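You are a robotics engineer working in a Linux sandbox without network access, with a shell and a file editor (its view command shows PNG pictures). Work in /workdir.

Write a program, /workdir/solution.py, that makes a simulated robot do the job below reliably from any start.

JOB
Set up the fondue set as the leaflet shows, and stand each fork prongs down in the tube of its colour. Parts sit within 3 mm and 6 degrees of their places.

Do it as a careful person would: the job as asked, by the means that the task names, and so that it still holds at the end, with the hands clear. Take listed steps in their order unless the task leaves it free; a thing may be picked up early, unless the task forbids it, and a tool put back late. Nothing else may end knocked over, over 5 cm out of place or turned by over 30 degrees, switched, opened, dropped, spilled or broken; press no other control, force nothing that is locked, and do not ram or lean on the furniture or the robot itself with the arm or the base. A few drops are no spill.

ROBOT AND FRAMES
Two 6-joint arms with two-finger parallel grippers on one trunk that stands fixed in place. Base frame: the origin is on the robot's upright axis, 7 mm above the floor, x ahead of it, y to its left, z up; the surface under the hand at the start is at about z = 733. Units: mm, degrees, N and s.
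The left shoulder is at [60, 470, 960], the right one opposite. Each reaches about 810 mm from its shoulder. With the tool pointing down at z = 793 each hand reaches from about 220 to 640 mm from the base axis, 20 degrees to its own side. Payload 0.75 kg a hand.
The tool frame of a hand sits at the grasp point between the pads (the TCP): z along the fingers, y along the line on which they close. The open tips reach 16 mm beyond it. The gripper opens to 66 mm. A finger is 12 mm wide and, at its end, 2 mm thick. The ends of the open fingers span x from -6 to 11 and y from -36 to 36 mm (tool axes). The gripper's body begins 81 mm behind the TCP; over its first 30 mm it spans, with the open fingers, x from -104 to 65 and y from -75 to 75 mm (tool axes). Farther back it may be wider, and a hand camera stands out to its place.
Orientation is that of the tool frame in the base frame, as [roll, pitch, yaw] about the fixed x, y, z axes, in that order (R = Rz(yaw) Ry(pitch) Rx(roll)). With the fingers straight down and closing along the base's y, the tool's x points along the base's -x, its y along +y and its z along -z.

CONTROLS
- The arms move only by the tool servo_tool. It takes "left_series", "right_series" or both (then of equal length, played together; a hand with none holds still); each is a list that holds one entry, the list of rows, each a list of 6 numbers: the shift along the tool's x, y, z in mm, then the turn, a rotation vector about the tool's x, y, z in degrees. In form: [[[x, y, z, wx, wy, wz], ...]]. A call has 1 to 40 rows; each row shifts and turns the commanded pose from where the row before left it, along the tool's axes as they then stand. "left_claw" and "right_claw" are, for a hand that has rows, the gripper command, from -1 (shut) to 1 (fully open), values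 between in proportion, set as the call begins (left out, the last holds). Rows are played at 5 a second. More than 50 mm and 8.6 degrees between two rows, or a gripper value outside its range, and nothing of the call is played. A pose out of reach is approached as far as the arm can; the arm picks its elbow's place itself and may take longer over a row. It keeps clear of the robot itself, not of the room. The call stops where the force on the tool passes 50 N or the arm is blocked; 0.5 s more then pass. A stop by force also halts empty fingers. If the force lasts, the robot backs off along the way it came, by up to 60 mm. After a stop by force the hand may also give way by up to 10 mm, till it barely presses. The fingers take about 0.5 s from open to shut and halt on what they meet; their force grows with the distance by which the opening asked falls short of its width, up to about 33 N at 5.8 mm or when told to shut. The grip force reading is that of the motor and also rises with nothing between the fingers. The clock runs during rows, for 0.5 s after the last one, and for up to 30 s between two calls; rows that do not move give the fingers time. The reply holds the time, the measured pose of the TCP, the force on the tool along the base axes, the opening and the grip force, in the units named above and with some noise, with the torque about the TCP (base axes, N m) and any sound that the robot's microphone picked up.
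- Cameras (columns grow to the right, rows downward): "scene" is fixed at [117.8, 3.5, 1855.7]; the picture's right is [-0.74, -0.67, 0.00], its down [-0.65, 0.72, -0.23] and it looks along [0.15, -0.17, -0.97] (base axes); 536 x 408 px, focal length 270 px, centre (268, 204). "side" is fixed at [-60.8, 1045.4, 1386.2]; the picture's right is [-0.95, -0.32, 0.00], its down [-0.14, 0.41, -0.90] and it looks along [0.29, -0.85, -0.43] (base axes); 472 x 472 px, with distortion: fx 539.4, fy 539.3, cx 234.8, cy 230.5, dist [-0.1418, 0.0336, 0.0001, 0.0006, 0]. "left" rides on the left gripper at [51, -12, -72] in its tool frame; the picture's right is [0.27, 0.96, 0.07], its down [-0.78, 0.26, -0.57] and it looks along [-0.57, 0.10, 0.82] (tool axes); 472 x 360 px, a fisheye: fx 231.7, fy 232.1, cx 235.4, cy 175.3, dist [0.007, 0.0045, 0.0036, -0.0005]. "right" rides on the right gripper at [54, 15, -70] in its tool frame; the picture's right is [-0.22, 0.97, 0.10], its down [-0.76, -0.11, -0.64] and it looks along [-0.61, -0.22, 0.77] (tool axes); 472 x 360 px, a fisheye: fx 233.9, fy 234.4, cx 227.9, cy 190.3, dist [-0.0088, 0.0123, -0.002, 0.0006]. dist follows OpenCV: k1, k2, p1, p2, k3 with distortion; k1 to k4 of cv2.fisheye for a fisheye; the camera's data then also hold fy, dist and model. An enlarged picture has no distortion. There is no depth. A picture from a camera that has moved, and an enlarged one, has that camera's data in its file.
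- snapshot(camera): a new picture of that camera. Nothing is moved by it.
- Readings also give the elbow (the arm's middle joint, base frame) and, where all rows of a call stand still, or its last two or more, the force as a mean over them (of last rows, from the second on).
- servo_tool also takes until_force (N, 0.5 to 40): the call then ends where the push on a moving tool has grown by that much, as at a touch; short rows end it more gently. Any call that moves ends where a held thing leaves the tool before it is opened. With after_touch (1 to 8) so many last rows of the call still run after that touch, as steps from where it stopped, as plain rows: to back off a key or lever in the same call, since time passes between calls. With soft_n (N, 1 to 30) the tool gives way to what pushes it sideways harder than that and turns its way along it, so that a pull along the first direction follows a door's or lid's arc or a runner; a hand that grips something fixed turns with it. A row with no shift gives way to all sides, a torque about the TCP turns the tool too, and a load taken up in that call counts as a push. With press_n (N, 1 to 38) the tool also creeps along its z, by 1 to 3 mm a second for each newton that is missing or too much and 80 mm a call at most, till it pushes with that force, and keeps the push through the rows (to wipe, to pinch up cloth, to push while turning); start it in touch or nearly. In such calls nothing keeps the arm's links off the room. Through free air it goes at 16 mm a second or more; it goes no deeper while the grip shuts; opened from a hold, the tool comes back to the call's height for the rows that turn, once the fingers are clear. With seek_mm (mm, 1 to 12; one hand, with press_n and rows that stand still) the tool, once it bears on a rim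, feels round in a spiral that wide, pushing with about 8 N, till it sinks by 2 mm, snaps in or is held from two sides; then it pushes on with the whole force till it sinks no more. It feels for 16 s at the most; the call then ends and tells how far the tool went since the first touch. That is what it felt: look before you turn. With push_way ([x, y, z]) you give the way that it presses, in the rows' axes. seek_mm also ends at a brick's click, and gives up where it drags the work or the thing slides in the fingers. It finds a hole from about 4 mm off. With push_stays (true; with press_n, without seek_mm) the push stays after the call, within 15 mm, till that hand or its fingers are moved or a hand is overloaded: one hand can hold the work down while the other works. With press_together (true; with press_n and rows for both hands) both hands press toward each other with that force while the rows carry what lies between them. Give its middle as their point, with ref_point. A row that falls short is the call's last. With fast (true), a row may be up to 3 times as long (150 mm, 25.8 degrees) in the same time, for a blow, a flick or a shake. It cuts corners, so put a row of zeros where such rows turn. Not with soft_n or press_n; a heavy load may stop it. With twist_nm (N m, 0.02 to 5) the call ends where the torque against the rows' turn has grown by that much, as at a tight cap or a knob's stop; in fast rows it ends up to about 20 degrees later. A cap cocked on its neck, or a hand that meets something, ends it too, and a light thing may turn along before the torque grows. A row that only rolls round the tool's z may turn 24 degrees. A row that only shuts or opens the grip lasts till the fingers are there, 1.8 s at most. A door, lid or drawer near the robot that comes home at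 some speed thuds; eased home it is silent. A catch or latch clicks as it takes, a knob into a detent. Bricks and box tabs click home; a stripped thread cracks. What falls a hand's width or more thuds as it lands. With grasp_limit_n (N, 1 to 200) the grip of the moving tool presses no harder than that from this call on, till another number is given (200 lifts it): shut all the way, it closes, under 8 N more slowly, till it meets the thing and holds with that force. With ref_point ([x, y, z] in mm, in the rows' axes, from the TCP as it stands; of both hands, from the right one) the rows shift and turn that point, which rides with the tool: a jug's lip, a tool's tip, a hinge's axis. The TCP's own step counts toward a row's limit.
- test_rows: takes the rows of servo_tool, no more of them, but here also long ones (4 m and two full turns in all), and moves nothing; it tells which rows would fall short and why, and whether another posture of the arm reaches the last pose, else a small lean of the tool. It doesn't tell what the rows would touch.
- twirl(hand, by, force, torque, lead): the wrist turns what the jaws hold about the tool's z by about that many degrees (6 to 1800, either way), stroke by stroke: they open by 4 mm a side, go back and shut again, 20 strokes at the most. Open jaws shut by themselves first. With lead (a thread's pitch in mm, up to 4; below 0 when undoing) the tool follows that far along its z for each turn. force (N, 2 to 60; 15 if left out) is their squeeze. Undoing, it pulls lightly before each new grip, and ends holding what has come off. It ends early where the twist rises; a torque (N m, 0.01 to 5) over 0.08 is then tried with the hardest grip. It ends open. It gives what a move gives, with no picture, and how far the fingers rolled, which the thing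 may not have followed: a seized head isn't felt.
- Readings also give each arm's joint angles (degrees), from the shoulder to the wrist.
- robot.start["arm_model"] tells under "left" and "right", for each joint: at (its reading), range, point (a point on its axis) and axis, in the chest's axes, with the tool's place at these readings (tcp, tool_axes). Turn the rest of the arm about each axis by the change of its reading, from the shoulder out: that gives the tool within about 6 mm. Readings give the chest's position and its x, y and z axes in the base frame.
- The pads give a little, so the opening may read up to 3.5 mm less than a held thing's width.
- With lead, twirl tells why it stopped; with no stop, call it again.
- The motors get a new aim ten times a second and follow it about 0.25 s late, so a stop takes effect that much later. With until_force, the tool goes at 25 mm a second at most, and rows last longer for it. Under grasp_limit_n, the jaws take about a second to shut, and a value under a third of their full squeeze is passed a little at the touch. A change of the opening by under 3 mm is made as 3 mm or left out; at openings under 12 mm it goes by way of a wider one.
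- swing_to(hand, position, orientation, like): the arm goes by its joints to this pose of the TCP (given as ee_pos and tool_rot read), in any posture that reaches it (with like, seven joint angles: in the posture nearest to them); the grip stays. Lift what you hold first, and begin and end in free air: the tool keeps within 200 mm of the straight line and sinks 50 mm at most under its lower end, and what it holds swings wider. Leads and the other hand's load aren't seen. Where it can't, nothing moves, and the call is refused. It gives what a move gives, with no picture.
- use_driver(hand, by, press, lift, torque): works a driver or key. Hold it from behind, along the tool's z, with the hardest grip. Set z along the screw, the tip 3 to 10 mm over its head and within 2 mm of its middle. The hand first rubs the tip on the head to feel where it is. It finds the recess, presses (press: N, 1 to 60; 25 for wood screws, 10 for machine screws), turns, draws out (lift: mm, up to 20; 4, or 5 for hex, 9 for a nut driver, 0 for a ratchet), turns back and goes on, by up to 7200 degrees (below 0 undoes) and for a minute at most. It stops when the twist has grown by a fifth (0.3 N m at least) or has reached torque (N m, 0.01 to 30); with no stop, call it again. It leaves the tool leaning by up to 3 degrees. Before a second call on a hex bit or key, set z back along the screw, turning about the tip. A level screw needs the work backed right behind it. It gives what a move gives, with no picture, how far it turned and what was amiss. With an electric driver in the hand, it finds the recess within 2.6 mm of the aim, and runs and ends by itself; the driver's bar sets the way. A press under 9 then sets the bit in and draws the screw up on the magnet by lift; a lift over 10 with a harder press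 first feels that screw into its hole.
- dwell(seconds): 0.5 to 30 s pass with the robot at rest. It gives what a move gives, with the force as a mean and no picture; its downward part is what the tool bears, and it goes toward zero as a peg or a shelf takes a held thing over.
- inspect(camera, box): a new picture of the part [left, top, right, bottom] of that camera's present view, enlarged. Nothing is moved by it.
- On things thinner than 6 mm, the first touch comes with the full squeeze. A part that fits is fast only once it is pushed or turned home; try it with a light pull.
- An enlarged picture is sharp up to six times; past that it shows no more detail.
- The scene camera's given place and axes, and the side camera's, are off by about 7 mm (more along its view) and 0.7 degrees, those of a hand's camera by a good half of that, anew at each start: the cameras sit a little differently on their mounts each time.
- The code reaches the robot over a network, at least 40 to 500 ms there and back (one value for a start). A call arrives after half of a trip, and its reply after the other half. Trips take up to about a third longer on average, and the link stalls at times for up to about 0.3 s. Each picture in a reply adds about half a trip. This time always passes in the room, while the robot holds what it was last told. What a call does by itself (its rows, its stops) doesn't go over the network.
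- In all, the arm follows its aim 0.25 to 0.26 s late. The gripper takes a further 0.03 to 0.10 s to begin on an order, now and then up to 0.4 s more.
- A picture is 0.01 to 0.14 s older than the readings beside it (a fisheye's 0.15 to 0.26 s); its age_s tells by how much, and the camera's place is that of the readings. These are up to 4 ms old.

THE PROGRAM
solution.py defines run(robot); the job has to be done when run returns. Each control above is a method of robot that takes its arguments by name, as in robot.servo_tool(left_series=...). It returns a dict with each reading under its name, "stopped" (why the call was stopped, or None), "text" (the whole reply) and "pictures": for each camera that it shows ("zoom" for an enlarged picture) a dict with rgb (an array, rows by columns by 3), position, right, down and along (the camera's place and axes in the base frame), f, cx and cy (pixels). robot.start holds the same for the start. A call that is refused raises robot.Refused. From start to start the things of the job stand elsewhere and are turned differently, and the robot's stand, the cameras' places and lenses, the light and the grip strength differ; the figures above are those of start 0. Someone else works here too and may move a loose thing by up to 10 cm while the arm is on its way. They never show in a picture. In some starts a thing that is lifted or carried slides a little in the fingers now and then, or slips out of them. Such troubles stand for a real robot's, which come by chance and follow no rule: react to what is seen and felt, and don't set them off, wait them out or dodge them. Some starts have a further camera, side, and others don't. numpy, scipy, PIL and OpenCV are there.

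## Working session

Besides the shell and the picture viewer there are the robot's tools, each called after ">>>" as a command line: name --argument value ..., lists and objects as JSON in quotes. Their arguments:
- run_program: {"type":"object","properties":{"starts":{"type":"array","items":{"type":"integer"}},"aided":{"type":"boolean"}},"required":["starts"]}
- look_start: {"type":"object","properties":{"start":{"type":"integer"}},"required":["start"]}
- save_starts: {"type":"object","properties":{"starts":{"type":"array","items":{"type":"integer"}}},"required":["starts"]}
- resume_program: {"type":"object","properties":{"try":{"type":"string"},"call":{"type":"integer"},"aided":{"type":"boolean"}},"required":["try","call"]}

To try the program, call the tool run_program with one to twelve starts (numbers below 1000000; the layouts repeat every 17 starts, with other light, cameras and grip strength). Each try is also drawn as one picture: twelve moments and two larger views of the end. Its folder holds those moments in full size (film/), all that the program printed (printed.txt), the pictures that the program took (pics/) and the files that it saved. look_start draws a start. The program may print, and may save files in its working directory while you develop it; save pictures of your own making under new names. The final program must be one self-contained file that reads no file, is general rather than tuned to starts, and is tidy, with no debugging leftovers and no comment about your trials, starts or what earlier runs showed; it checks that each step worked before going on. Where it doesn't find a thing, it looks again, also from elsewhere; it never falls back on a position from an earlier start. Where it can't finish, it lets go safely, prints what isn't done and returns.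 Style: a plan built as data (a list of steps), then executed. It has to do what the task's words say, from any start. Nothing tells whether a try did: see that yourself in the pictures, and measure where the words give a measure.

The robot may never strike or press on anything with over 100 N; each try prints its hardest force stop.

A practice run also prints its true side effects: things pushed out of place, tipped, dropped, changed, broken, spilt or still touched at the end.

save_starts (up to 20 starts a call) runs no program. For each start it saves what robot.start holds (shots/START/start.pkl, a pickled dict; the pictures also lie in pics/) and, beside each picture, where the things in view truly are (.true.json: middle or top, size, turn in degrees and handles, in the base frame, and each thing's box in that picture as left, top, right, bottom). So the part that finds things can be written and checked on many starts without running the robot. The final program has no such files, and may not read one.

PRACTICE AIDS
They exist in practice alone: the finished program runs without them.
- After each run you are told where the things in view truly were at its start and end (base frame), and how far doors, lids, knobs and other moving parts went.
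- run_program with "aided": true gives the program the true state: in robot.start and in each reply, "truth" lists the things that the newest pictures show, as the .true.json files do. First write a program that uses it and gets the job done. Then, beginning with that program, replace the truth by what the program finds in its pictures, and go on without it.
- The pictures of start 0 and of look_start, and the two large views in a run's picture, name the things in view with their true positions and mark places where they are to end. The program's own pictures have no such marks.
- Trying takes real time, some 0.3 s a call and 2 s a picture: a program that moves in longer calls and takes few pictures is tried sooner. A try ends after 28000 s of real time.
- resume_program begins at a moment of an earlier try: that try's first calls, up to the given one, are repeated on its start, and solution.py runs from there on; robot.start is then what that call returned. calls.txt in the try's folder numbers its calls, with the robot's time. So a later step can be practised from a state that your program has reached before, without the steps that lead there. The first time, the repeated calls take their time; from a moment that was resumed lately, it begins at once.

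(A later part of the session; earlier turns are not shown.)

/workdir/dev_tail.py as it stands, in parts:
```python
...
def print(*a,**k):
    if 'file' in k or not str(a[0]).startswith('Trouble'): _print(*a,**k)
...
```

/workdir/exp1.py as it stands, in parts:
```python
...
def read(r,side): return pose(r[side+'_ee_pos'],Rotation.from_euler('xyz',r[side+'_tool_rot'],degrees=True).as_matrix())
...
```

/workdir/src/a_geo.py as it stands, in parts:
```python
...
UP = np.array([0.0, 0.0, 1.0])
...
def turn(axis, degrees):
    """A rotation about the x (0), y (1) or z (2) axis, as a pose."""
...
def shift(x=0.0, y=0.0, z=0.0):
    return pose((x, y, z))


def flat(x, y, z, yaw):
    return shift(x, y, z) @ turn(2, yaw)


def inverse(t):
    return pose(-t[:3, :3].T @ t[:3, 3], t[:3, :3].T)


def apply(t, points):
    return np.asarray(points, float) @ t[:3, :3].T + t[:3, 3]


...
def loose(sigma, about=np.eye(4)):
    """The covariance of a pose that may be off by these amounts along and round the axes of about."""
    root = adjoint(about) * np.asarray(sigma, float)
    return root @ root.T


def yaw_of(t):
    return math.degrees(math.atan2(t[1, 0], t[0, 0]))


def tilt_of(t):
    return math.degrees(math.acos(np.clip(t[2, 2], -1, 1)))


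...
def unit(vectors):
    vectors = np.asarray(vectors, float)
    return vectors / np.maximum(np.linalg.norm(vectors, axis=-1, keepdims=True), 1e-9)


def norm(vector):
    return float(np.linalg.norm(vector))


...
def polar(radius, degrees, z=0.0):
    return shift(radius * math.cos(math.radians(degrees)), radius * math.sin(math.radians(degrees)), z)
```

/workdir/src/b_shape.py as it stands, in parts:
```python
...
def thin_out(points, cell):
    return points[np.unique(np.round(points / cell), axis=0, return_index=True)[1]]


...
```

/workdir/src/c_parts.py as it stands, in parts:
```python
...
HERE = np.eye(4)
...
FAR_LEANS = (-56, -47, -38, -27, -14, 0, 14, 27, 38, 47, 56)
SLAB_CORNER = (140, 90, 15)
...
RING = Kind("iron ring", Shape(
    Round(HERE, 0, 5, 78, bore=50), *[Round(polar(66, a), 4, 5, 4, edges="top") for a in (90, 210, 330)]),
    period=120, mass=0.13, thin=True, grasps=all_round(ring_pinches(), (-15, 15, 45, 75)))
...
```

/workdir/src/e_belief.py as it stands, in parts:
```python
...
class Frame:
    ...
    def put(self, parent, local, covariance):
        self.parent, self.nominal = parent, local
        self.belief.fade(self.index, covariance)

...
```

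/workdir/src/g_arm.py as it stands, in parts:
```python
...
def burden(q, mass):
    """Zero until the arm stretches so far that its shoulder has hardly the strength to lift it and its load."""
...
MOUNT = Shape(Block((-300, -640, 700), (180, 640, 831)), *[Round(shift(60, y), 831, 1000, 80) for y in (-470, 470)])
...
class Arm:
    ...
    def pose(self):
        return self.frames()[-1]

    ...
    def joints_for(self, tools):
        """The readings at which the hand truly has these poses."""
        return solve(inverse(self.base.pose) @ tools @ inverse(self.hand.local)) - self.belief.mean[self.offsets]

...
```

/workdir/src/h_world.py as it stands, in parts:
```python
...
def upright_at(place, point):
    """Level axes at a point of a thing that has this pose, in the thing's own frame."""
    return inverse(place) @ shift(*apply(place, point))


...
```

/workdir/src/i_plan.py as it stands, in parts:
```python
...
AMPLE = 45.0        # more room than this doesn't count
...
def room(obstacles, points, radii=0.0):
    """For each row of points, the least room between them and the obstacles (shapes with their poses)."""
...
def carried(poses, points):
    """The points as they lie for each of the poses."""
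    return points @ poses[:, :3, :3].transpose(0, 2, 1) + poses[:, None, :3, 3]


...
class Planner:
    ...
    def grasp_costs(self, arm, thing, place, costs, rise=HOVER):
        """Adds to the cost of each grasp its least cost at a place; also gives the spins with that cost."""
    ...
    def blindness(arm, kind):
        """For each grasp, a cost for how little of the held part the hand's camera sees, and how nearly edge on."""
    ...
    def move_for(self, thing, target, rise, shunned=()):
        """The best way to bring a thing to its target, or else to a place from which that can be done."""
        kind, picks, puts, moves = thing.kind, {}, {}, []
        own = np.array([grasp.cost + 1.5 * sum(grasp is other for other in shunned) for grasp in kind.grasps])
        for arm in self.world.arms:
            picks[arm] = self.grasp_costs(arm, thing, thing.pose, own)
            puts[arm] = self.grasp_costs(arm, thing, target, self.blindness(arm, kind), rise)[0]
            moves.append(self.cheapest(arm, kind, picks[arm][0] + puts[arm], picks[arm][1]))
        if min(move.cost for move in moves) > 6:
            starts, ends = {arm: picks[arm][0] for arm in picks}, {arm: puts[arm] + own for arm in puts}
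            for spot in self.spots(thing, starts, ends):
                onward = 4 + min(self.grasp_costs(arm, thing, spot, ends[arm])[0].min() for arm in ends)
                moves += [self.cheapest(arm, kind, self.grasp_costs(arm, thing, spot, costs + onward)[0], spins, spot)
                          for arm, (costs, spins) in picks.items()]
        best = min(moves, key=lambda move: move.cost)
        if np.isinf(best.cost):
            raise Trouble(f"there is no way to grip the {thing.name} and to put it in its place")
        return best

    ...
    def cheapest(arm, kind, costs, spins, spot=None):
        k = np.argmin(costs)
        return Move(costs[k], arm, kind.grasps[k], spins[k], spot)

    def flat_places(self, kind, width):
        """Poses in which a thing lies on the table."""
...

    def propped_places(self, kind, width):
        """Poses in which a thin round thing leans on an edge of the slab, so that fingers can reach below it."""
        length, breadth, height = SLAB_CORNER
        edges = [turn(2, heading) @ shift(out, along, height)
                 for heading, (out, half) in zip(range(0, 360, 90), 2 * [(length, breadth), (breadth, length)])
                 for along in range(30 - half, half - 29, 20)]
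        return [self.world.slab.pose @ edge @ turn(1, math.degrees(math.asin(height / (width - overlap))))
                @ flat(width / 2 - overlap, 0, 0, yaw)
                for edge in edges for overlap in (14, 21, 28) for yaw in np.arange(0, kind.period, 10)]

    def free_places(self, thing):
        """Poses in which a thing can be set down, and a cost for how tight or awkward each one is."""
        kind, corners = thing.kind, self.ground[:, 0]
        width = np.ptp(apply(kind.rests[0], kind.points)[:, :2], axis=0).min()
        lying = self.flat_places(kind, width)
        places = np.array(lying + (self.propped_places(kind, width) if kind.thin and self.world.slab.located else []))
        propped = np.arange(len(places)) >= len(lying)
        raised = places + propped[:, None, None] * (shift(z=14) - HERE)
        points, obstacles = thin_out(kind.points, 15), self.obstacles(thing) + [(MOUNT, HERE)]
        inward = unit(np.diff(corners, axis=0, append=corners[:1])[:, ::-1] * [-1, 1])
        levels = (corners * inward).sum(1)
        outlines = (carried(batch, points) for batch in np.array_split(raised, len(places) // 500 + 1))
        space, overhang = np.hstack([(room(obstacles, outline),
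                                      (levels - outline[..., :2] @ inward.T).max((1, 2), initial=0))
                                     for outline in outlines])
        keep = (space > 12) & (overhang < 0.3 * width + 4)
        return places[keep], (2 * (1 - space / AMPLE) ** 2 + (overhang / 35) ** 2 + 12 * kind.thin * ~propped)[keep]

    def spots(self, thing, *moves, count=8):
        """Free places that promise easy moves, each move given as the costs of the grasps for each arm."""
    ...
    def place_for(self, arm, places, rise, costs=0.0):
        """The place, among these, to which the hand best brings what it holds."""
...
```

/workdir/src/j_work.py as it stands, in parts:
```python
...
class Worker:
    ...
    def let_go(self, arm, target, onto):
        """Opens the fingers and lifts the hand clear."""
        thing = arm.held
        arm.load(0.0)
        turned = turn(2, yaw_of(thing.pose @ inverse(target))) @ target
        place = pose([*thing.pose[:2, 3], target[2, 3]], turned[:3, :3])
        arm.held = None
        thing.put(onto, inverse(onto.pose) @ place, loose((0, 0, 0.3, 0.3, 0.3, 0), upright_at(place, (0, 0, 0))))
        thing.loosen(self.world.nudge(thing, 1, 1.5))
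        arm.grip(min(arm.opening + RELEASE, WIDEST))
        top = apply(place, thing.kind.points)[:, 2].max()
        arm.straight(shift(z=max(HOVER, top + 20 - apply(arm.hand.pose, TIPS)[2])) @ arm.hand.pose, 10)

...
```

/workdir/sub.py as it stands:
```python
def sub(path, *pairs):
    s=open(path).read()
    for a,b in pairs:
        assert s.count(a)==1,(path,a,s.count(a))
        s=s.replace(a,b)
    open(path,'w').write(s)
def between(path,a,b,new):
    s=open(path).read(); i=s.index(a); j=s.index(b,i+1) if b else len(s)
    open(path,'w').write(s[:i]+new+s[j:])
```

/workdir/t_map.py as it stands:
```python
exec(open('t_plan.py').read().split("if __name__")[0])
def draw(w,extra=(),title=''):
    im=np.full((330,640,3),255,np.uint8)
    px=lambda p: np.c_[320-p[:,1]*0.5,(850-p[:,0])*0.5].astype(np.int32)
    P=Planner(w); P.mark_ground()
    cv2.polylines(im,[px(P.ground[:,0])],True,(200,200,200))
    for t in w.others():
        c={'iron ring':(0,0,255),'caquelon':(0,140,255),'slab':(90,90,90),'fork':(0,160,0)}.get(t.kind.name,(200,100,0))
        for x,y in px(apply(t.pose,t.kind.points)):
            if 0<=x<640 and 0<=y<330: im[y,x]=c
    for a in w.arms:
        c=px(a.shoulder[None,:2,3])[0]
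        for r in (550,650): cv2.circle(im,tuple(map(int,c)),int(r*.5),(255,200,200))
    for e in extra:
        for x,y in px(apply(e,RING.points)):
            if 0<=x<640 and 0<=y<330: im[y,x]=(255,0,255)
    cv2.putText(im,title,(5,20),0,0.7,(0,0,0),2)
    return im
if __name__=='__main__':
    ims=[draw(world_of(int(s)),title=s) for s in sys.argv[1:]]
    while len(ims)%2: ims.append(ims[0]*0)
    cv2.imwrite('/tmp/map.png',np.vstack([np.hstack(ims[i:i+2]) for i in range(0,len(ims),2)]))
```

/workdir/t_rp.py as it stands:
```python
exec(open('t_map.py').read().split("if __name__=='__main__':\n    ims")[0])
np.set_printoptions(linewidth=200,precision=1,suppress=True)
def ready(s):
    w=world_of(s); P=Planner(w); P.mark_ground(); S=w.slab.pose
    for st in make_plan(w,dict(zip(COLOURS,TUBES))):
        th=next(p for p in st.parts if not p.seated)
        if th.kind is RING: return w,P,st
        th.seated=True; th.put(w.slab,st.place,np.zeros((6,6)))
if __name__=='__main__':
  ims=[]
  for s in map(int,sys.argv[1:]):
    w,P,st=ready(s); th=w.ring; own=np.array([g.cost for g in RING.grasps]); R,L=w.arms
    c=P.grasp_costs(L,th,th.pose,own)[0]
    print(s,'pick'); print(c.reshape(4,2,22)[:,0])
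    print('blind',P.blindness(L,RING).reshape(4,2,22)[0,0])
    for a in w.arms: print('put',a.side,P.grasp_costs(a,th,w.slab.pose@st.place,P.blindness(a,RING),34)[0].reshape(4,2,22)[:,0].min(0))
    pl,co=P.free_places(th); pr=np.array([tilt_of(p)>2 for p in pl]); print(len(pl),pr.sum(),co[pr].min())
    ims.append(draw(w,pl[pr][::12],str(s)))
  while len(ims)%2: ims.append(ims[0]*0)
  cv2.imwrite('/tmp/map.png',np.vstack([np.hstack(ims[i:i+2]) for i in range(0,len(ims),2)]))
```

View /tmp/map.png

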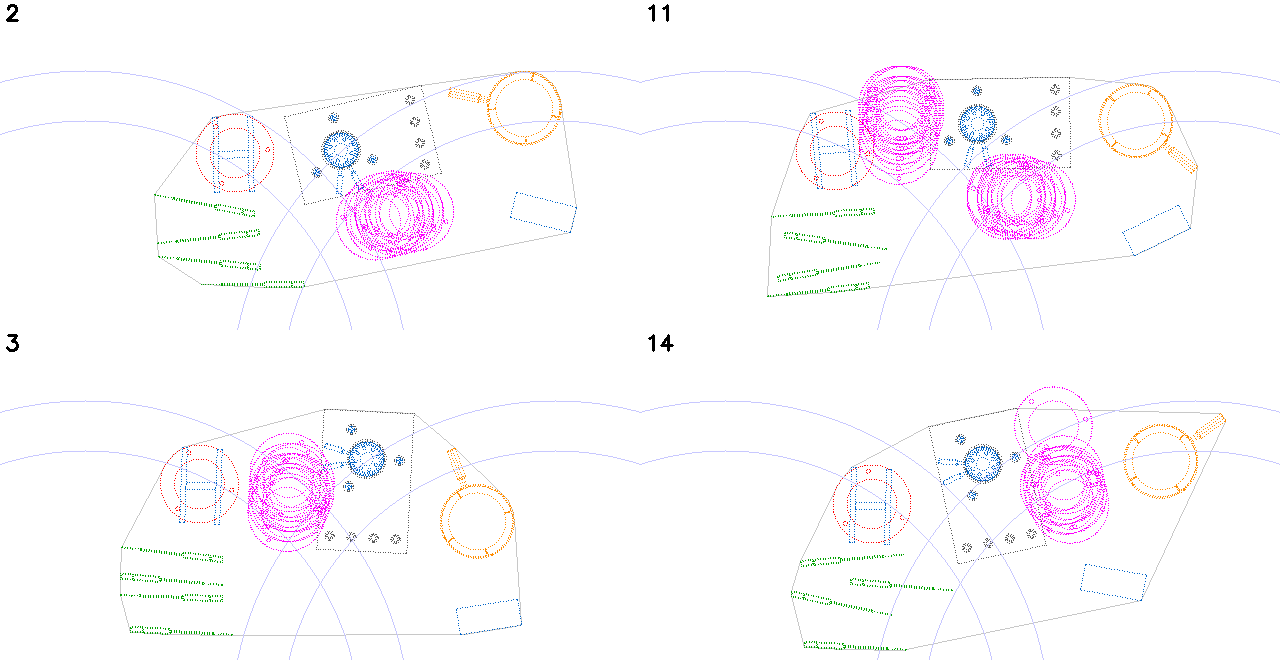

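```bash
cd /workdir && python3 - <<'EOF'
from sub import *
between('src/i_plan.py','    def propped_places','    def free_places','''    def propped_places(self, kind, width):
        """Poses in which a thin round thing leans on the slab's edge or corner, so that fingers can reach below it."""
        (*extent, height), radius, places = SLAB_CORNER, width / 2, []
        rim = np.array([polar(radius, angle)[:2, 3] for angle in range(0, 360, 2)])
        for middle in itertools.product(range(-240, 241, 10), repeat=2):
            if 13 < radius - norm(np.maximum(np.abs(middle) - extent, 0)) < 36:
                borne = rim[(np.abs(rim + middle) < extent).all(1)]
                x, y = -unit(borne.mean(0))
                slope = height / (radius - (borne @ (x, y)).max())
                at = flat(*middle, radius * slope, math.degrees(math.atan2(y, x))) @ turn(1, math.degrees(slope))
                places += [self.world.slab.pose @ at @ turn(2, yaw) for yaw in np.arange(0, kind.period, 12)]
        return places

''')
sub('src/i_plan.py',('''                moves += [self.cheapest(arm, kind, self.grasp_costs(arm, thing, spot, costs + onward)[0], spins, spot)
''','''                above = shift(z=5 * kind.thin) @ spot
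                moves += [self.cheapest(arm, kind, self.grasp_costs(arm, thing, above, costs + onward)[0], spins, spot)
'''))
EOF
cat sub.py; grep -n "def propped_places" -A16 src/i_plan.py | tail -6; cat dev.py | head -20
cat > t_rq.py <<'EOF'
exec(open('t_rp.py').read().split("if __name__=='__main__':\n  ims")[0])
ims=[]
for s in map(int,sys.argv[2:]):
    w,P,st=ready(s); th=w.ring; line=''; ex=[]; t0=time.time(); base=th.local
    for _ in range(3):
        m=P.move_for(th,w.slab.pose@st.place,34); k=[g is m.grasp for g in RING.grasps].index(True); a=m.arm
        t1=th.pose@m.spin@m.grasp.at
        a.held=th; th.put(a.hand,inverse(m.grasp.at),np.zeros((6,6))); a.opening=28
        tg=P.place_for(a,(m.spot if m.spot is not None else w.slab.pose@st.place)@RING.turns,35); a.held=None
        line+=' %s%.0f %s%d [%.1f %.1f]%s'%(a.side[0],m.cost,'DS'[k%44>=22],FAR_LEANS[k%11],burden(a.joints_for(t1),.13),burden(a.joints_for(tg@m.grasp.at),.13),'' if m.spot is None else ' >P' if tilt_of(m.spot)>2 else ' >F')
        if m.spot is None: break
        th.put(w.table,inverse(w.table.pose)@tg,np.zeros((6,6))); ex.append(tg)
    th.put(w.table,base,np.zeros((6,6)))
    print(s,line,'t%.0f'%(time.time()-t0),flush=True); ims.append(draw(w,ex,str(s)))
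while len(ims)%2: ims.append(ims[0]*0)
cv2.imwrite(sys.argv[1],np.vstack([np.hstack(ims[i:i+2]) for i in range(0,len(ims),2)]))
EOF
python3 t_rq.py /tmp/map.png 0 1 2 3 4 5 6 7 8 > /tmp/p1.txt 2>&1 & python3 t_rq.py /tmp/map2.png 9 10 11 12 13 14 15 16 > /tmp/p2.txt 2>&1; wait; cat /tmp/p1.txt /tmp/p2.txt
```

```text
def sub(path, *pairs):
    s=open(path).read()
    for a,b in pairs:
        assert s.count(a)==1,(path,a,s.count(a))
        s=s.replace(a,b)
    open(path,'w').write(s)
def between(path,a,b,new):
    s=open(path).read(); i=s.index(a); j=s.index(b,i+1) if b else len(s)
    open(path,'w').write(s[:i]+new+s[j:])
173-        return places
174-
175-    def free_places(self, thing):
176-        """Poses in which a thing can be set down, and a cost for how tight or awkward each one is."""
177-        kind, corners = thing.kind, self.ground[:, 0]
178-        width = np.ptp(apply(kind.rests[0], kind.points)[:, :2], axis=0).min()
import glob,pickle,sys,time,json
for f in sorted(glob.glob('/workdir/src/*.py')): exec(compile(open(f).read(),f,'exec'))
from montage import montage
np.set_printoptions(precision=2,suppress=True,linewidth=200)
exec(open('/workdir/devtools.py').read())
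0  l5 D14 [0.0 0.0] >P r1 D0 [0.0 0.0] t15
1  l7 D-27 [0.0 0.1] >P r2 D27 [0.0 1.1] t4
2  l7 D0 [0.0 0.0] >P r3 D-38 [0.0 0.4] t4
3  l6 D0 [0.0 0.1] >P r2 D38 [0.0 0.3] t4
4  l8 D27 [0.3 0.0] >P r1 D-27 [0.4 0.0] t9
5  l6 D-14 [0.0 0.0] >P r1 D14 [0.0 0.7] t7
6  l8 D-38 [1.8 1.4] t5
7  l37 D38 [7.0 1.5] >F r20 S0 [0.0 0.0] >P r9 D-38 [0.1 6.8] t5
8  l8 D0 [0.0 0.0] >P r4 D-38 [0.0 1.5] t3
9  l8 D38 [1.4 0.1] >P r1 D-14 [0.0 0.0] t11
10  l24 D-38 [2.5 0.0] >F r15 S0 [0.0 0.0] >P r4 D-38 [0.0 1.2] t8
11  l23 D-14 [0.0 0.1] >P r18 D-38 [1.6 13.6] t5
12  l9 D-14 [0.0 0.1] >P r4 D-38 [0.0 2.3] t3
13  l20 D-38 [3.8 3.5] >P r4 D-38 [0.0 1.4] t4
14  l10 D0 [0.0 0.7] >P r6 D-38 [0.0 3.0] t6
15  l12 D38 [0.0 4.8] t4
16  l11 D-38 [2.0 0.7] >P r2 D27 [0.0 0.2] t7
```

```bash
cd /workdir && python3 t_rq.py /tmp/map.png 7 10 11 13 3 14
```

```text
7  l37 D38 [7.0 1.5] >F r20 S0 [0.0 0.0] >P r9 D-38 [0.1 6.8] t5
10  l24 D-38 [2.5 0.0] >F r15 S0 [0.0 0.0] >P r4 D-38 [0.0 1.2] t4
11  l23 D-14 [0.0 0.1] >P r18 D-38 [1.6 13.6] t4
13  l20 D-38 [3.8 3.5] >P r4 D-38 [0.0 1.4] t2
3  l6 D0 [0.0 0.1] >P r2 D38 [0.0 0.3] t2
14  l10 D0 [0.0 0.7] >P r6 D-38 [0.0 3.0] t3
```

View /tmp/map.png

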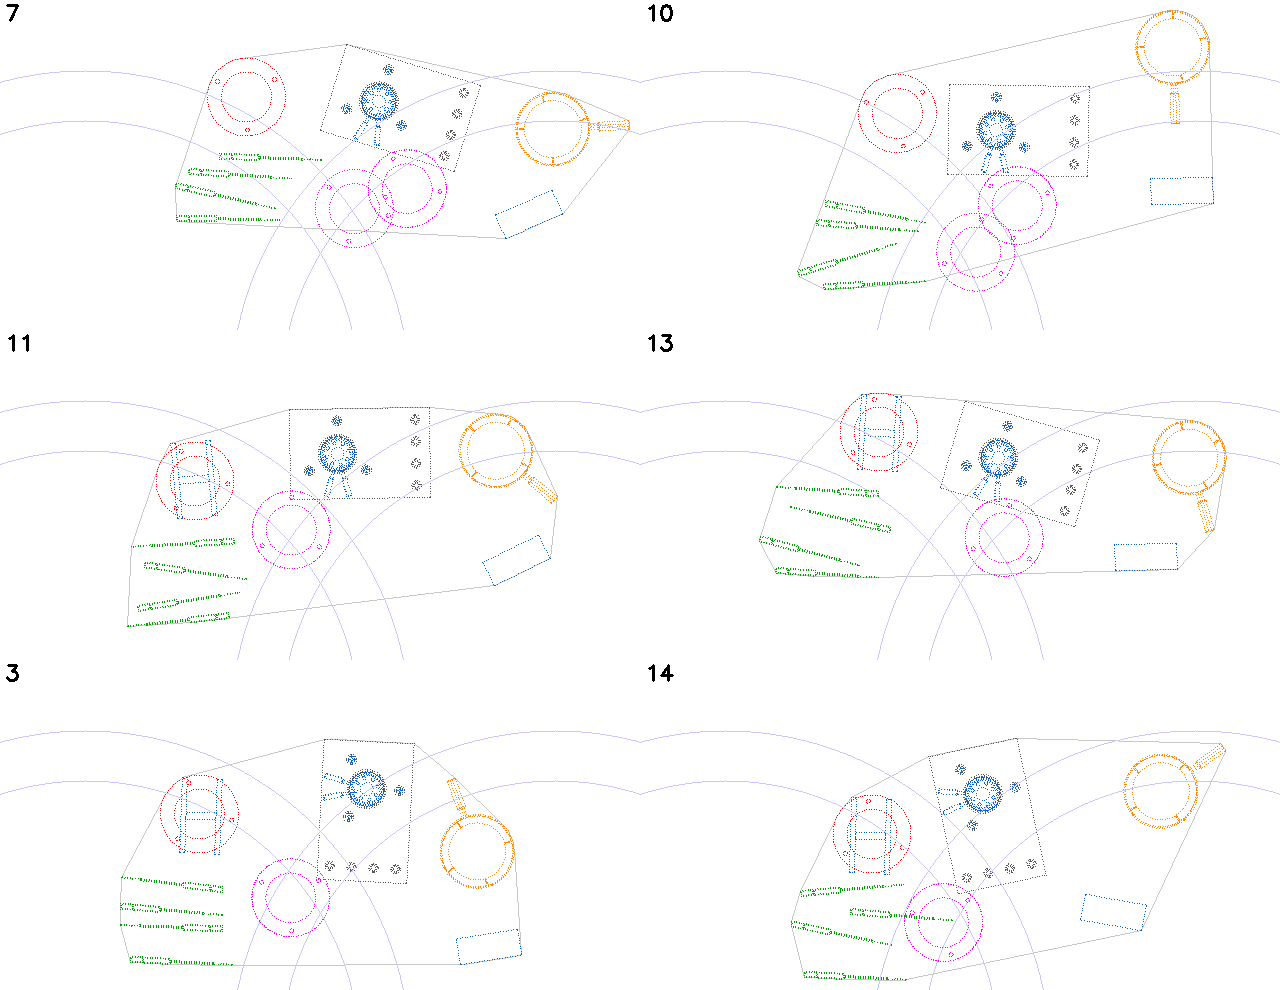

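```bash
cd /workdir && python3 - <<'EOF'
from sub import *
between('src/i_plan.py','    def free_places','    def spots','''    def free_places(self, thing):
        """Poses in which a thing can be set down, and a cost for how tight or awkward each one is."""
        kind, corners, slab = thing.kind, self.ground[:, 0], self.world.slab
        width = np.ptp(apply(kind.rests[0], kind.points)[:, :2], axis=0).min()
        lying = self.flat_places(kind, width)
        places = np.array(lying + (self.propped_places(kind, width) if kind.thin and slab.located else []))
        propped = np.arange(len(places)) >= len(lying)
        points, obstacles = thin_out(kind.points, 15), self.obstacles(thing) + [(MOUNT, HERE)]
        inward = unit(np.diff(corners, axis=0, append=corners[:1])[:, ::-1] * [-1, 1])
        space, overhang = np.zeros((2, len(places)))
        for batch in np.array_split(np.arange(len(places)), len(places) // 500 + 1):
            outlines = carried(places[batch], points)
            overhang[batch] = ((corners * inward).sum(1) - outlines[..., :2] @ inward.T).max((1, 2), initial=0)
            space[batch] = room(obstacles, outlines + 20 * propped[batch, None, None] * UP)
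        if propped.any():
            beside = [(shape, place) for shape, place in obstacles if shape is not slab.shape]
            space[propped] = np.minimum(space[propped], room(beside, carried(places[propped], points)))
        keep = (space > 12) & (overhang < 0.3 * width + 4)
        return places[keep], (2 * (1 - space / AMPLE) ** 2 + (overhang / 35) ** 2 + 12 * kind.thin * ~propped)[keep]

''')
EOF
cat > t_rr.py <<'EOF'
exec(open('t_rp.py').read().split("if __name__=='__main__':\n  ims")[0])
for s in map(int,sys.argv[1:]):
    w,P,st=ready(s); th=w.ring; own=np.array([g.cost for g in RING.grasps]); R,L=w.arms
    picks={a:P.grasp_costs(a,th,th.pose,own)[0] for a in w.arms}
    ends={a:P.grasp_costs(a,th,w.slab.pose@st.place,P.blindness(a,RING),34)[0]+own for a in w.arms}
    print(s,picks[L].reshape(4,2,22)[:,0].min(0))
    for sp in P.spots(th,picks,ends):
        print(sp[:3,3],(inverse(w.slab.pose)@sp)[:2,3],round(yaw_of(sp)),round(tilt_of(sp)),'%.1f %.1f'%(P.grasp_costs(R,th,sp,ends[R])[0].min(),P.grasp_costs(L,th,shift(z=5)@sp,picks[L])[0].min()))
EOF
python3 t_rr.py 10 7 14 13
```

```text
10 [ inf  inf  4.5  9.9 23.1  inf 20.6  7.6  3.1  inf  inf  inf  inf  3.6  9.1 23.1  inf 19.9  8.7  3.9  inf  inf]
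[360.8 -56.4 736. ] [ -56.6 -229.2] 40 0 16.8 4.0
[390.8 -56.4 736. ] [ -57.1 -199.2] 60 0 17.0 4.0
[345.8 -31.4 736. ] [ -81.3 -244.6] 20 0 15.8 4.5
[405.8 -31.4 736. ] [ -82.3 -184.6] 40 0 15.7 4.9
[375.8 -56.4 736. ] [ -56.8 -214.2] 100 0 15.7 4.8
[345.8 -81.4 736. ] [ -31.3 -243.8] 60 0 17.0 4.1
[375.8 -31.4 736. ] [ -81.8 -214.6] 0 0 15.9 4.9
[375.8 -81.4 736. ] [ -31.8 -213.8] 80 0 15.8 5.5
7 [ inf  inf  9.8 19.9  inf  inf  inf 16.9  8.9  inf  inf  inf  inf  9.6 19.8  inf  inf  inf 17.  11.   inf  inf]
[432.8 -43.9 739. ] [ -53.1 -226.6] 60 0 23.1 10.4
[432.8 -68.9 739. ] [ -29.2 -219.3] 80 0 21.4 11.4
[432.8 -18.9 739. ] [ -77.  -233.9] 80 0 22.5 10.3
[432.8 -18.9 739. ] [ -77.  -233.9] 0 0 21.2 12.9
[417.8 -43.9 739. ] [ -48.8 -240.9] 100 0 21.2 14.1
[417.8 -43.9 739. ] [ -48.8 -240.9] 20 0 21.7 15.1
[417.8 -93.9 739. ] [  -0.9 -226.3] 60 0 22.3 14.7
[447.8 -68.9 739. ] [ -33.6 -204.9] 40 0 24.2 16.5
14 [inf inf 2.2 1.1 0.5 0.  0.1 0.7 1.6 inf inf inf inf 1.4 0.6 0.1 0.  0.1 0.5 2.3 inf inf]
[299.9 -81.6 740. ] [238.5 -23.5] 80 0 22.1 1.1
[299.9 -81.6 740. ] [238.5 -23.5] 0 0 20.6 0.8
[ 299.9 -106.6  740. ] [243.7   1. ] 60 0 19.7 2.0
[284.9 -81.6 740. ] [253.1 -26.6] 40 0 21.3 1.7
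[ 299.9 -131.6  740. ] [248.8  25.4] 20 0 20.9 4.8
[ 284.9 -106.6  740. ] [258.3  -2.2] 100 0 22.0 3.8
[ 299.9 -131.6  740. ] [248.8  25.4] 80 0 20.1 3.7
[ 299.9 -156.6  740. ] [254.   49.9] 60 0 19.2 9.1
13 [ inf  inf  8.3 16.2  inf  inf 24.3 16.1 14.2  inf  inf  inf  inf 14.3 17.  26.5  inf  inf  inf  inf  inf  inf]
[473.6  46.3 741.8] [-130. -150.] 160 6 15.1 10.3
[ 426.8 -117.1  742.4] [  40. -150.] -100 6 4.5 19.6
[413.8  17.9 734. ] [ -86.2 -199.7] 60 0 17.4 8.7
[398.8 -57.1 734. ] [  -9.9 -193.4] 20 0 17.5 9.6
[428.8  42.9 734. ] [-114.3 -192.2] 40 0 18.4 9.2
[398.8 -32.1 734. ] [ -34.  -200.3] 60 0 17.1 8.9
[398.8  -7.1 734. ] [ -58.  -207.2] 20 0 16.9 10.6
[398.8  42.9 734. ] [-106.1 -221. ] 80 0 19.1 8.9
```

```bash
cd /workdir && cat > t_rs.py <<'EOF'
exec(open('t_rp.py').read().split("if __name__=='__main__':\n  ims")[0])
for s in map(int,sys.argv[1:]):
    w,P,st=ready(s); th=w.ring; own=np.array([g.cost for g in RING.grasps]); R,L=w.arms
    picks={a:P.grasp_costs(a,th,th.pose,own)[0] for a in w.arms}
    ends={a:P.grasp_costs(a,th,w.slab.pose@st.place,P.blindness(a,RING),34)[0]+own for a in w.arms}
    pl,co=P.free_places(th); best={}
    for sp,c in zip(pl,co):
        if tilt_of(sp)<2 or abs(sp[1,3])>190 or sp[0,3]>520: continue
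        k=tuple((inverse(w.slab.pose)@sp)[:2,3].round()); r=P.grasp_costs(R,th,sp,ends[R])[0].min(); l=P.grasp_costs(L,th,shift(z=5)@sp,picks[L])[0].min()
        best[k]=min(best.get(k,(1e9,)),(min(r+l,1e8),r,l,c,*sp[:2,3]))
    print(s)
    for k,v in sorted(best.items(),key=lambda e:e[1])[:7]: print(np.array(k),np.array(v))
EOF
python3 t_rs.py 10 7 14
```

```text
10
[-190.  -90.] [ 37.9  33.7   4.3   0.8 502.3  74.5]
[-190.  -80.] [ 46.   41.5   4.5   1.  512.3  74.4]
[-200.  -90.] [ 50.2  45.1   5.1   1.  502.5  84.5]
[-200.  -80.] [ 53.3  49.4   3.9   0.6 512.5  84.4]
[  40. -150.] [  58.4    3.7   54.7    1.   438.3 -154.4]
[  50. -150.] [  70.1    3.8   66.3    0.7  438.2 -164.4]
[  50. -140.] [  80.2    5.2   75.     1.1  448.1 -164.5]
7
[  60. -150.] [ 1.0e+08  8.8e+00      inf  9.1e-01  4.7e+02 -1.7e+02]
[  50. -150.] [ 1.0e+08  8.9e+00      inf  6.7e-01  4.8e+02 -1.6e+02]
[  40. -150.] [ 1.0e+08  8.9e+00      inf  8.2e-01  4.8e+02 -1.6e+02]
[  50. -140.] [ 1.0e+08  1.3e+01      inf  1.0e+00  4.9e+02 -1.7e+02]
14
```

```bash
cd /workdir && python3 - <<'EOF'
from sub import *
sub('src/j_work.py',('''        arm.held = None
        thing.put(onto, inverse(onto.pose) @ place, loose((0, 0, 0.3, 0.3, 0.3, 0), upright_at(place, (0, 0, 0))))
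''','''        arm.held, doubt = None, 0.3 + 0.12 * tilt_of(place) * thing.kind.thin
        thing.put(onto, inverse(onto.pose) @ place, loose((0, 0, doubt, doubt, doubt, 0), upright_at(place, (0, 0, 0))))
'''))
EOF
cat lg.sh show.sh; grep -n -i "trouble\|stopped" runs/036_start45/log.txt | cut -c1-200
```

```text
#!/bin/bash
# short view of the logs of a run
for d in runs/$1_start*; do echo "== ${d##*start}: $(grep END $d/log.txt | tr -s ' ') $(grep -E 'TROUBLE|SOUND|Error|NOT FOUND' $d/log.txt | sed -E 's/^ *[0-9]+ //; s/TROUBLE (the )?//; s/ arm was stopped \(stopped in row/ stop/; s/\((left|right) hand\): (the)?//; s/\(the readings.*//; s/held thing left the tool.*/slip/; s/force on the tool.*/force/; s/ +/ /g' | cut -c1-60 | head -${2:-12} | tr '\n' ';')"; echo "   $(grep -o -E '[a-z]+\*? [0-9./]+ MOVED [0-9. ]+' $d/log.txt | awk '$4>3||/\*/{printf "%s %s/%s; ",$1,$4,$5}' | cut -c1-120) $(grep DONE $d/log.txt | sed -E 's/.*DONE (burner |fuel |stove |iron )?(...).*error ([0-9.]+).*/\2 \3/' | awk '$2>0.45{printf "%s %s ",$1,$2}') offers+$(grep -c -E 'hover (8.5|20.5|12.5|25.5|11.5|9.5|72.5)' $d/log.txt | awk '{print $1-12}')"; done
#!/bin/bash
# show.sh RUN START FROM TO [exclude-regex] [width]
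awk -v a=$3 -v b=$4 '{n=substr($2,2)+0; if(n>=a&&n<=b)print}' runs/$1_start$2/log.txt | grep -v -E "${5:-creep|hover}" | sed -E 's/^ *[0-9]+ //; s/ +/ /g; s/\[ /[/g; s/ \]/]/g; s/belief-true/b-t/; s/score //' | cut -c1-${6:-130}
322:  402 #255 TROUBLE the stove leg isn't where it was
332:  424 #270 TROUBLE the stove leg isn't where it was
412:  544 #344 TROUBLE the stove leg isn't where it was
422:  560 #359 TROUBLE the stove leg isn't where it was
539:  697 #460 TROUBLE the stove leg isn't where it was
549:  712 #475 TROUBLE the stove leg isn't where it was
1043: 1226 #818 STOPPED [-15.9, -15.5, -4.5] [40.9, 43.1, 0.0, 61.8, -28.2, 45.7, -122.1] 5.5
1045: 1227 #819 TROUBLE the right arm was stopped (stopped in row 3 (right hand): the force on the tool passed its limit at 50 N (the readings are from after the stop); the commanded pose is now the m
1046: 1230 #820 STOPPED [-16.6, -12.8, -3.0] [41.7, 42.7, 0.0, 61.6, -27.7, 48.8, -121.8] 5.2
1048: 1231 #821 TROUBLE the right arm was stopped (stopped in row 7 (right hand): the force on the tool passed its limit at 50 N (the readings are from after the stop); the commanded pose is now the m
1049: 1235 #822 STOPPED [-10.1, -8.2, -2.8] [42.4, 42.5, 0.0, 60.9, -26.6, 52.2, -121.8] 5.2
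1051: 1236 #823 TROUBLE the right arm was stopped (stopped in row 7 (right hand): the force on the tool passed its limit at 50 N (the readings are from after the stop); the commanded pose is now the m
1052: 1239 #824 STOPPED [-5.2, -5.8, -1.7] [43.0, 42.3, 0.0, 60.4, -25.8, 55.3, -121.3] 5.2
1054: 1240 #825 TROUBLE the right arm was stopped (stopped in row 7 (right hand): the force on the tool passed its limit at 50 N (the readings are from after the stop); the commanded pose is now the m
```

```bash
cd /workdir && ./show.sh 036 45 235 292 'xx' 190; echo; ./show.sh 036 45 775 860 xx 170
```

```text
#235 grip 23.2 -> 23.1 0.0
#236 straight err [-0.5 1.3 0.7] 0.1 open 23.1
#238 pic 60 slab 0.56 len 1212 d [-0. 0. 0.1 0. -0. 0.] 
#238 pic 60 burner cover 0.84 len 521 d [-0.4 -0.1 -0.7 -0. -0.1 0.1] 
#238 burner cover tilt 0.2 true [-38.5 -27.3 46.5] yaw 15 tilt 0 b-t [-0.3 0.2 -0.7]
#239 pic 61 slab 0.58 len 529 d [-0.2 -0.2 0.5 -0. -0. 0.] 
#239 pic 61 burner cover 0.72 len 322 d [0.3 0.1 -0.3 -0.1 -0. -0.2] 
#239 burner cover tilt 0.3 true [-38.5 -27.3 46.5] yaw 15 tilt 0 b-t [-0. 0.3 -0.9]
#239 DONE burner cover error 0.36 [-0.6 -0.8 -0.9 -0.1 -0.1 -0.2] true [-38.5 -27.3 46.5] yaw 15 tilt 0 b-t [-0. 0.3 -0.9]
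#251 survey slab 0.70/2924, leaf 0.68/1690, caqu 0.70/1308, ring 0.82/1121, rest 0.66/665, bloc 0.60/472, cove* 0.66/668, cup* 0.69/138, tin* 0.00/0, red 0.64/551, yell 0.71/539, gree 0.67/5
#251 MOVE stove leg right cost 24.3 grasp 26 final real 460
#252 travel right err [-1.9 -1.3 0.4] q [23 18 127 30 81 -160] open 26.0
#254 pic 63 leg block 0.03 len 14 d [0.6 -0. -0.2 0. -0.1 0.1] MISS
#254 pic 63 stove leg 0.01 len 133 d [-0.4 -0.6 0. 0.6 -0.1 0.] MISS
#254 stove leg tilt 0.0 true [270.9 -236.8 49.5] yaw 35 tilt 0 b-t [-51.8 -171.2 -1.2]
#255 pic 64 leg block 0.03 len 13 d [0.6 0.1 -0.3 0. -0.1 0.1] MISS
#255 pic 64 stove leg 0.01 len 130 d [0.7 0. -0.1 -0.1 0.6 0.] MISS
#255 stove leg tilt 0.0 true [270.9 -236.8 49.5] yaw 35 tilt 0 b-t [-51.8 -171.2 -1.2]
#255 TROUBLE the stove leg isn't where it was
#266 survey slab 0.70/2924, leaf 0.68/1690, caqu 0.70/1308, ring 0.82/1121, rest 0.66/665, bloc 0.60/472, cove* 0.66/668, cup* 0.69/138, tin* 0.00/0, red 0.64/551, yell 0.71/539, gree 0.68/5
#266 MOVE stove leg right cost 24.8 grasp 18 final real 479
#267 travel right err [-1.9 -2.4 -0.4] q [30 18 124 22 81 17] open 26.0
#269 pic 66 leg block 0.40 len 160 d [0.2 1.2 -0.8 -0. -0. -0.2] 
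#269 pic 66 stove leg 0.11 len 77 d [-2.3 -1.3 0.2 1.6 0.1 0.] MISS
#269 stove leg tilt 0.2 true [270.9 -236.8 49.5] yaw 35 tilt 0 b-t [-51.7 -170.6 -1.7]
#270 pic 67 leg block 0.39 len 177 d [0.1 0. -0.1 -0. -0.1 0.] 
#270 pic 67 stove leg 0.11 len 77 d [-2.3 -1.4 0.2 1.7 0.1 0.] MISS
#270 stove leg tilt 0.2 true [270.9 -236.8 49.5] yaw 35 tilt 0 b-t [-51.7 -170.6 -1.8]
#270 TROUBLE the stove leg isn't where it was
#281 find stove leg (array([362. , -354.6, 776.6]), 0, 'true [270.9 -236.8 49.5] yaw 35 tilt 0 b-t [2.5 2.4 -5.6]')
#281 survey slab 0.70/2925, leaf 0.68/1691, caqu 0.70/1308, ring 0.82/1117, rest 0.66/665, bloc 0.59/472, cove* 0.66/668, cup* 0.70/138, tin* 0.00/0, red 0.65/551, yell 0.71/539, gree 0.68/5
#281 MOVE stove leg right cost 5.4 grasp 8 final real 496
#282 travel right err [-0.8 -2. -0.6] q [51 14 134 -61 57 -37] open 26.0
#284 pic 69 stove leg 0.50 len 94 d [-0.2 1.9 1.5 -0.1 -0.2 0.] 
#284 stove leg tilt 0.2 true [270.9 -236.8 49.5] yaw 35 tilt 0 b-t [1.9 2. -4.9]
#285 creep err [-1.6 -1.5 -1.6] 0.7 sl ++0--+ open 26.0
#286 creep err [-1.5 -1.3 -1.1] 0.2 sl 0+-+++ open 26.0
#287 creep err [1.2 1.3 0.3] 0.7 sl 000--+ open 26.0
#288 creep err [0.7 0.4 0.] 0.5 sl 000++- open 26.0
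#288 hover 13 [0.7 0.4 12.2]
#290 pic 70 stove leg 0.40 len 105 d [0. -0. 1.9 -0.1 -0.3 0.] 
#290 stove leg tilt 0.3 true [270.9 -236.8 49.5] yaw 35 tilt 0 b-t [1.9 1.8 -3.9]
#291 creep err [1.1 -0.3 1.] 0.6 sl 0+0--+ open 26.0
#291 hover 4 [1.1 -0.3 5.]
#292 creep err [0.7 -0.8 0.2] 0.6 sl 0+0--+ open 26.0
#292 sink [0.7 -0.8 0.8]

#776 pic 192 slab 0.58 len 611 d [0. -0.1 -0.1 -0. -0. -0.] 
#776 pic 192 iron ring 0.46 len 319 d [-0. 0. 0. 0. -0. 0.] 
#776 pic 192 caquelon 0.66 len 1046 d [-0.3 -0.3 -0.2 -0. -0. -0.] 
#776 caquelon tilt 1.4 true [-83.9 4.5 136.5] yaw 0 tilt 1 b-t [-1. -0. 0.4]
#778 pic 193 slab 0.00 len 0 d [-0. 0. 0. 0. 0. 0.] MISS
#778 pic 194 slab 0.48 len 133 d [0. 0. 0. 0. -0. 0.] 
#778 pic 193 iron ring 0.81 len 94 d [0.1 -0.1 0.1 -0. -0. 0.] 
#778 pic 194 iron ring 0.81 len 99 d [0.1 -0. 0. -0. -0. -0.] 
#778 pic 193 caquelon 0.59 len 674 d [0. -0. 0. 0. -0. -0.] 
#778 pic 194 caquelon 0.59 len 821 d [0. 0. -0. 0. -0. -0.] 
#778 caquelon tilt 1.5 true [-83.9 4.5 136.5] yaw 0 tilt 1 b-t [-1.2 -0.1 0.4]
#779 grip 17.5 -> 17.4 0.1
#780 straight err [1.1 -1. 1.6] 0.6 open 17.4
#782 pic 195 slab 0.61 len 416 d [0. 0.1 -0. 0. -0. 0.] 
#782 pic 195 caquelon 0.65 len 880 d [-0. 0. 0.2 -0.1 -0.1 0.2] 
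#782 caquelon tilt 0.3 true [-83.9 4.5 135.5] yaw 0 tilt 0 b-t [-1.1 -1. 0.1]
#783 pic 196 slab 0.40 len 117 d [-0. -0.1 0.1 -0. -0. 0.] 
#783 pic 196 caquelon 0.65 len 745 d [0.3 0.1 -0.3 0. -0.1 -0.1] 
#783 caquelon tilt 0.3 true [-83.9 4.5 135.5] yaw 0 tilt 0 b-t [-1. -0.9 0.]
#783 DONE caquelon error 1.25 [-0.5 3.7 0.1 -0. -0.1 0.3] true [-83.9 4.5 135.5] yaw 0 tilt 0 b-t [-1. -0.9 -0.]
#795 survey slab 0.67/2016, leaf 0.68/1565, caqu* 0.70/1332, ring* 0.55/525, rest 0.67/1137, bloc 0.51/525, cove* 0.78/56, cup* 0.71/57, tin* 0.00/0, red 0.65/551, yell 0
#796 travel right err [0.6 -2.1 -1.2] q [27 41 55 36 59 16] open 17.4
#798 pic 198 slab 0.55 len 356 d [-0.8 -0.2 -0.1 -0. 0.1 -0.1] 
#798 pic 198 caquelon 0.64 len 738 d [0.7 0. -0.3 -0.1 -0.1 -0.] 
#798 caquelon tilt 0.3 true [-83.9 4.5 135.5] yaw 0 tilt 0 b-t [-0.2 -1. -0.1]
#799 MOVE caquelon right cost 27.3 grasp 206 final real 1189
#800 travel right err [1.5 1.1 0.9] q [40 41 58 -26 49 -128] open 24.4
#802 pic 199 caquelon 0.63 len 627 d [-0.6 0. -0.2 0.1 0. 0.1] 
#802 caquelon tilt 0.3 true [-83.9 4.5 135.5] yaw 0 tilt 0 b-t [-0.4 -0.9 -0.2]
#803 creep err [1.1 -2.2 -2.9] 0.2 sl 0++--+ open 24.4
#804 creep err [-1.1 1.3 0.6] 0.6 sl ++0--+ open 24.4
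#805 creep err [-0.7 -3. -0.6] 0.5 sl 000-++ open 24.4
#806 creep err [0.3 -1.4 0.8] 0.1 sl 000+-- open 24.4
#806 hover 13 [0.3 -1.4 13.8]
#809 pic 200 caquelon 0.67 len 231 d [0.2 -0. 0.3 0.1 0. -0.] 
#809 pic 201 caquelon 0.62 len 64 d [-0. 0.1 -0.1 -0. -0. -0.] 
#809 caquelon tilt 0.3 true [-83.9 4.5 135.5] yaw 0 tilt 0 b-t [-0.3 -0.9 -0.2]
#810 creep err [-0.1 1. -0.3] 0.2 sl ++0--+ open 24.4
#810 hover 4 [-0.1 1. 3.7]
#811 creep err [0.8 -1.6 -0.6] 0.7 sl 0+0-0+ open 24.4
#811 sink [0.8 -1.6 -0.6]
#812 grip 0 -> 5.5 33.0
#813 straight err [0.8 -0.8 -22.6] 1.8 open 5.5
#816 pic 202 caquelon 0.64 len 360 d [2.3 -1.5 -2.5 0.1 -1.9 0.9] 
#816 pic 203 caquelon 0.80 len 44 d [0. -0.4 -1.1 -1.1 -0.3 -0.1] 
#816 caquelon tilt 4.0 true [-79. 2.4 151.5] yaw 0 tilt 3 b-t [-0.7 -0.8 -0.1]
#816 REGAIN right [-0.1 -2. 0.7 -0.1 -0.2 0.4 0.2 0.5 -0.1 0.1 -0. 0.1]
#818 STOPPED [-15.9, -15.5, -4.5] [40.9, 43.1, 0.0, 61.8, -28.2, 45.7, -122.1] 5.5
#818 REGAIN right [0. 0. 0. 0. 0. 0. 0. 0. 0. 0. 0. 0.]
#819 TROUBLE the right arm was stopped (stopped in row 3 (right hand): the force on the tool passed its limit at 50 N (the readings are from after the stop); the commande
#820 STOPPED [-16.6, -12.8, -3.0] [41.7, 42.7, 0.0, 61.6, -27.7, 48.8, -121.8] 5.2
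#820 REGAIN right [0. 0. 0. 0. 0. 0. 0. 0. 0. 0. 0. 0.]
#821 TROUBLE the right arm was stopped (stopped in row 7 (right hand): the force on the tool passed its limit at 50 N (the readings are from after the stop); the commande
#822 STOPPED [-10.1, -8.2, -2.8] [42.4, 42.5, 0.0, 60.9, -26.6, 52.2, -121.8] 5.2
#822 REGAIN right [0. 0. 0. 0. 0. 0. 0. 0. 0. 0. 0. 0.]
#823 TROUBLE the right arm was stopped (stopped in row 7 (right hand): the force on the tool passed its limit at 50 N (the readings are from after the stop); the commande
#824 STOPPED [-5.2, -5.8, -1.7] [43.0, 42.3, 0.0, 60.4, -25.8, 55.3, -121.3] 5.2
#824 REGAIN right [0. 0. 0. 0. 0. 0. 0. 0. 0. 0. 0. 0.]
#825 TROUBLE the right arm was stopped (stopped in row 7 (right hand): the force on the tool passed its limit at 50 N (the readings are from after the stop); the commande
#826 creep err [1.6 1.6 4.5] 0.7 sl 0+0--+ open 5.2
#827 creep err [1.2 1.4 5.9] 0.7 sl 0+00+- open 5.2
#828 sink [1.4 2.4 95.2]
#829 grip 17.2 -> 17.4 0.0
#830 straight err [1.2 0.4 -0.3] 0.4 open 17.4
#831 straight err [-1.4 0.7 3.7] 0.5 open 17.4
#832 straight err [1.8 -0.1 1.7] 0.5 open 17.4
#843 survey slab 0.67/2000, leaf 0.68/1659, caqu 0.74/1331, ring* 0.45/319, rest 0.66/1137, bloc 0.61/472 MOVED 24.4 0.1, cove* 0.72/48, cup* 0.72/42, tin* 0.00/0, red 0.
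#843 MOVE caquelon right cost 25.6 grasp 206 final real 1264
#845 travel right err [0.3 0.9 1.7] q [43 41 52 -23 64 -127] open 24.2
#847 pic 205 caquelon 0.65 len 628 d [0.5 4.7 0.3 7.2 2. -1.1] 
#847 caquelon tilt 2.5 true [-80.4 -20.6 135.5] yaw -6 tilt 2 b-t [-1.1 -0.5 0.7]
#848 creep err [-1.5 -0.2 -1.5] 0.3 sl +-+--+ open 24.2
#849 creep err [-0.5 0.6 2.9] 0.2 sl 0+0--+ open 24.2
#850 creep err [0.2 0.5 1.3] 0.3 sl 0+0--+ open 24.2
#850 hover 13 [0.2 0.5 14.3]
#853 pic 206 caquelon 0.66 len 223 d [-0.4 -0.4 -0.2 -0. 0.3 0.1] 
#853 pic 207 caquelon 0.69 len 63 d [-0.1 0.2 -0.2 -0. -0. 0.] 
#853 caquelon tilt 2.3 true [-80.4 -20.6 135.5] yaw -6 tilt 2 b-t [-1.4 -0.5 0.4]
#854 creep err [0.4 0.8 0.9] 0.4 sl 0+00-+ open 24.2
#855 creep err [0.3 -1.1 -1.8] 0.9 sl 0+00+- open 24.2
#856 creep err [-0.5 -0.4 -2.4] 0.9 sl 0-0+-- open 24.2
#857 creep err [0.2 -0.3 -0.6] 0.7 sl 0-0--+ open 24.2
#857 hover 4 [0.2 -0.3 3.4]
#858 creep err [-0.2 -0.1 -2.6] 0.9 sl 0+0+-+ open 24.2
#858 sink [-0.2 -0.1 -2.6]
#859 grip 0 -> 5.2 32.7
#860 straight err [-0.1 0.1 0.8] 0.4 open 5.5
```

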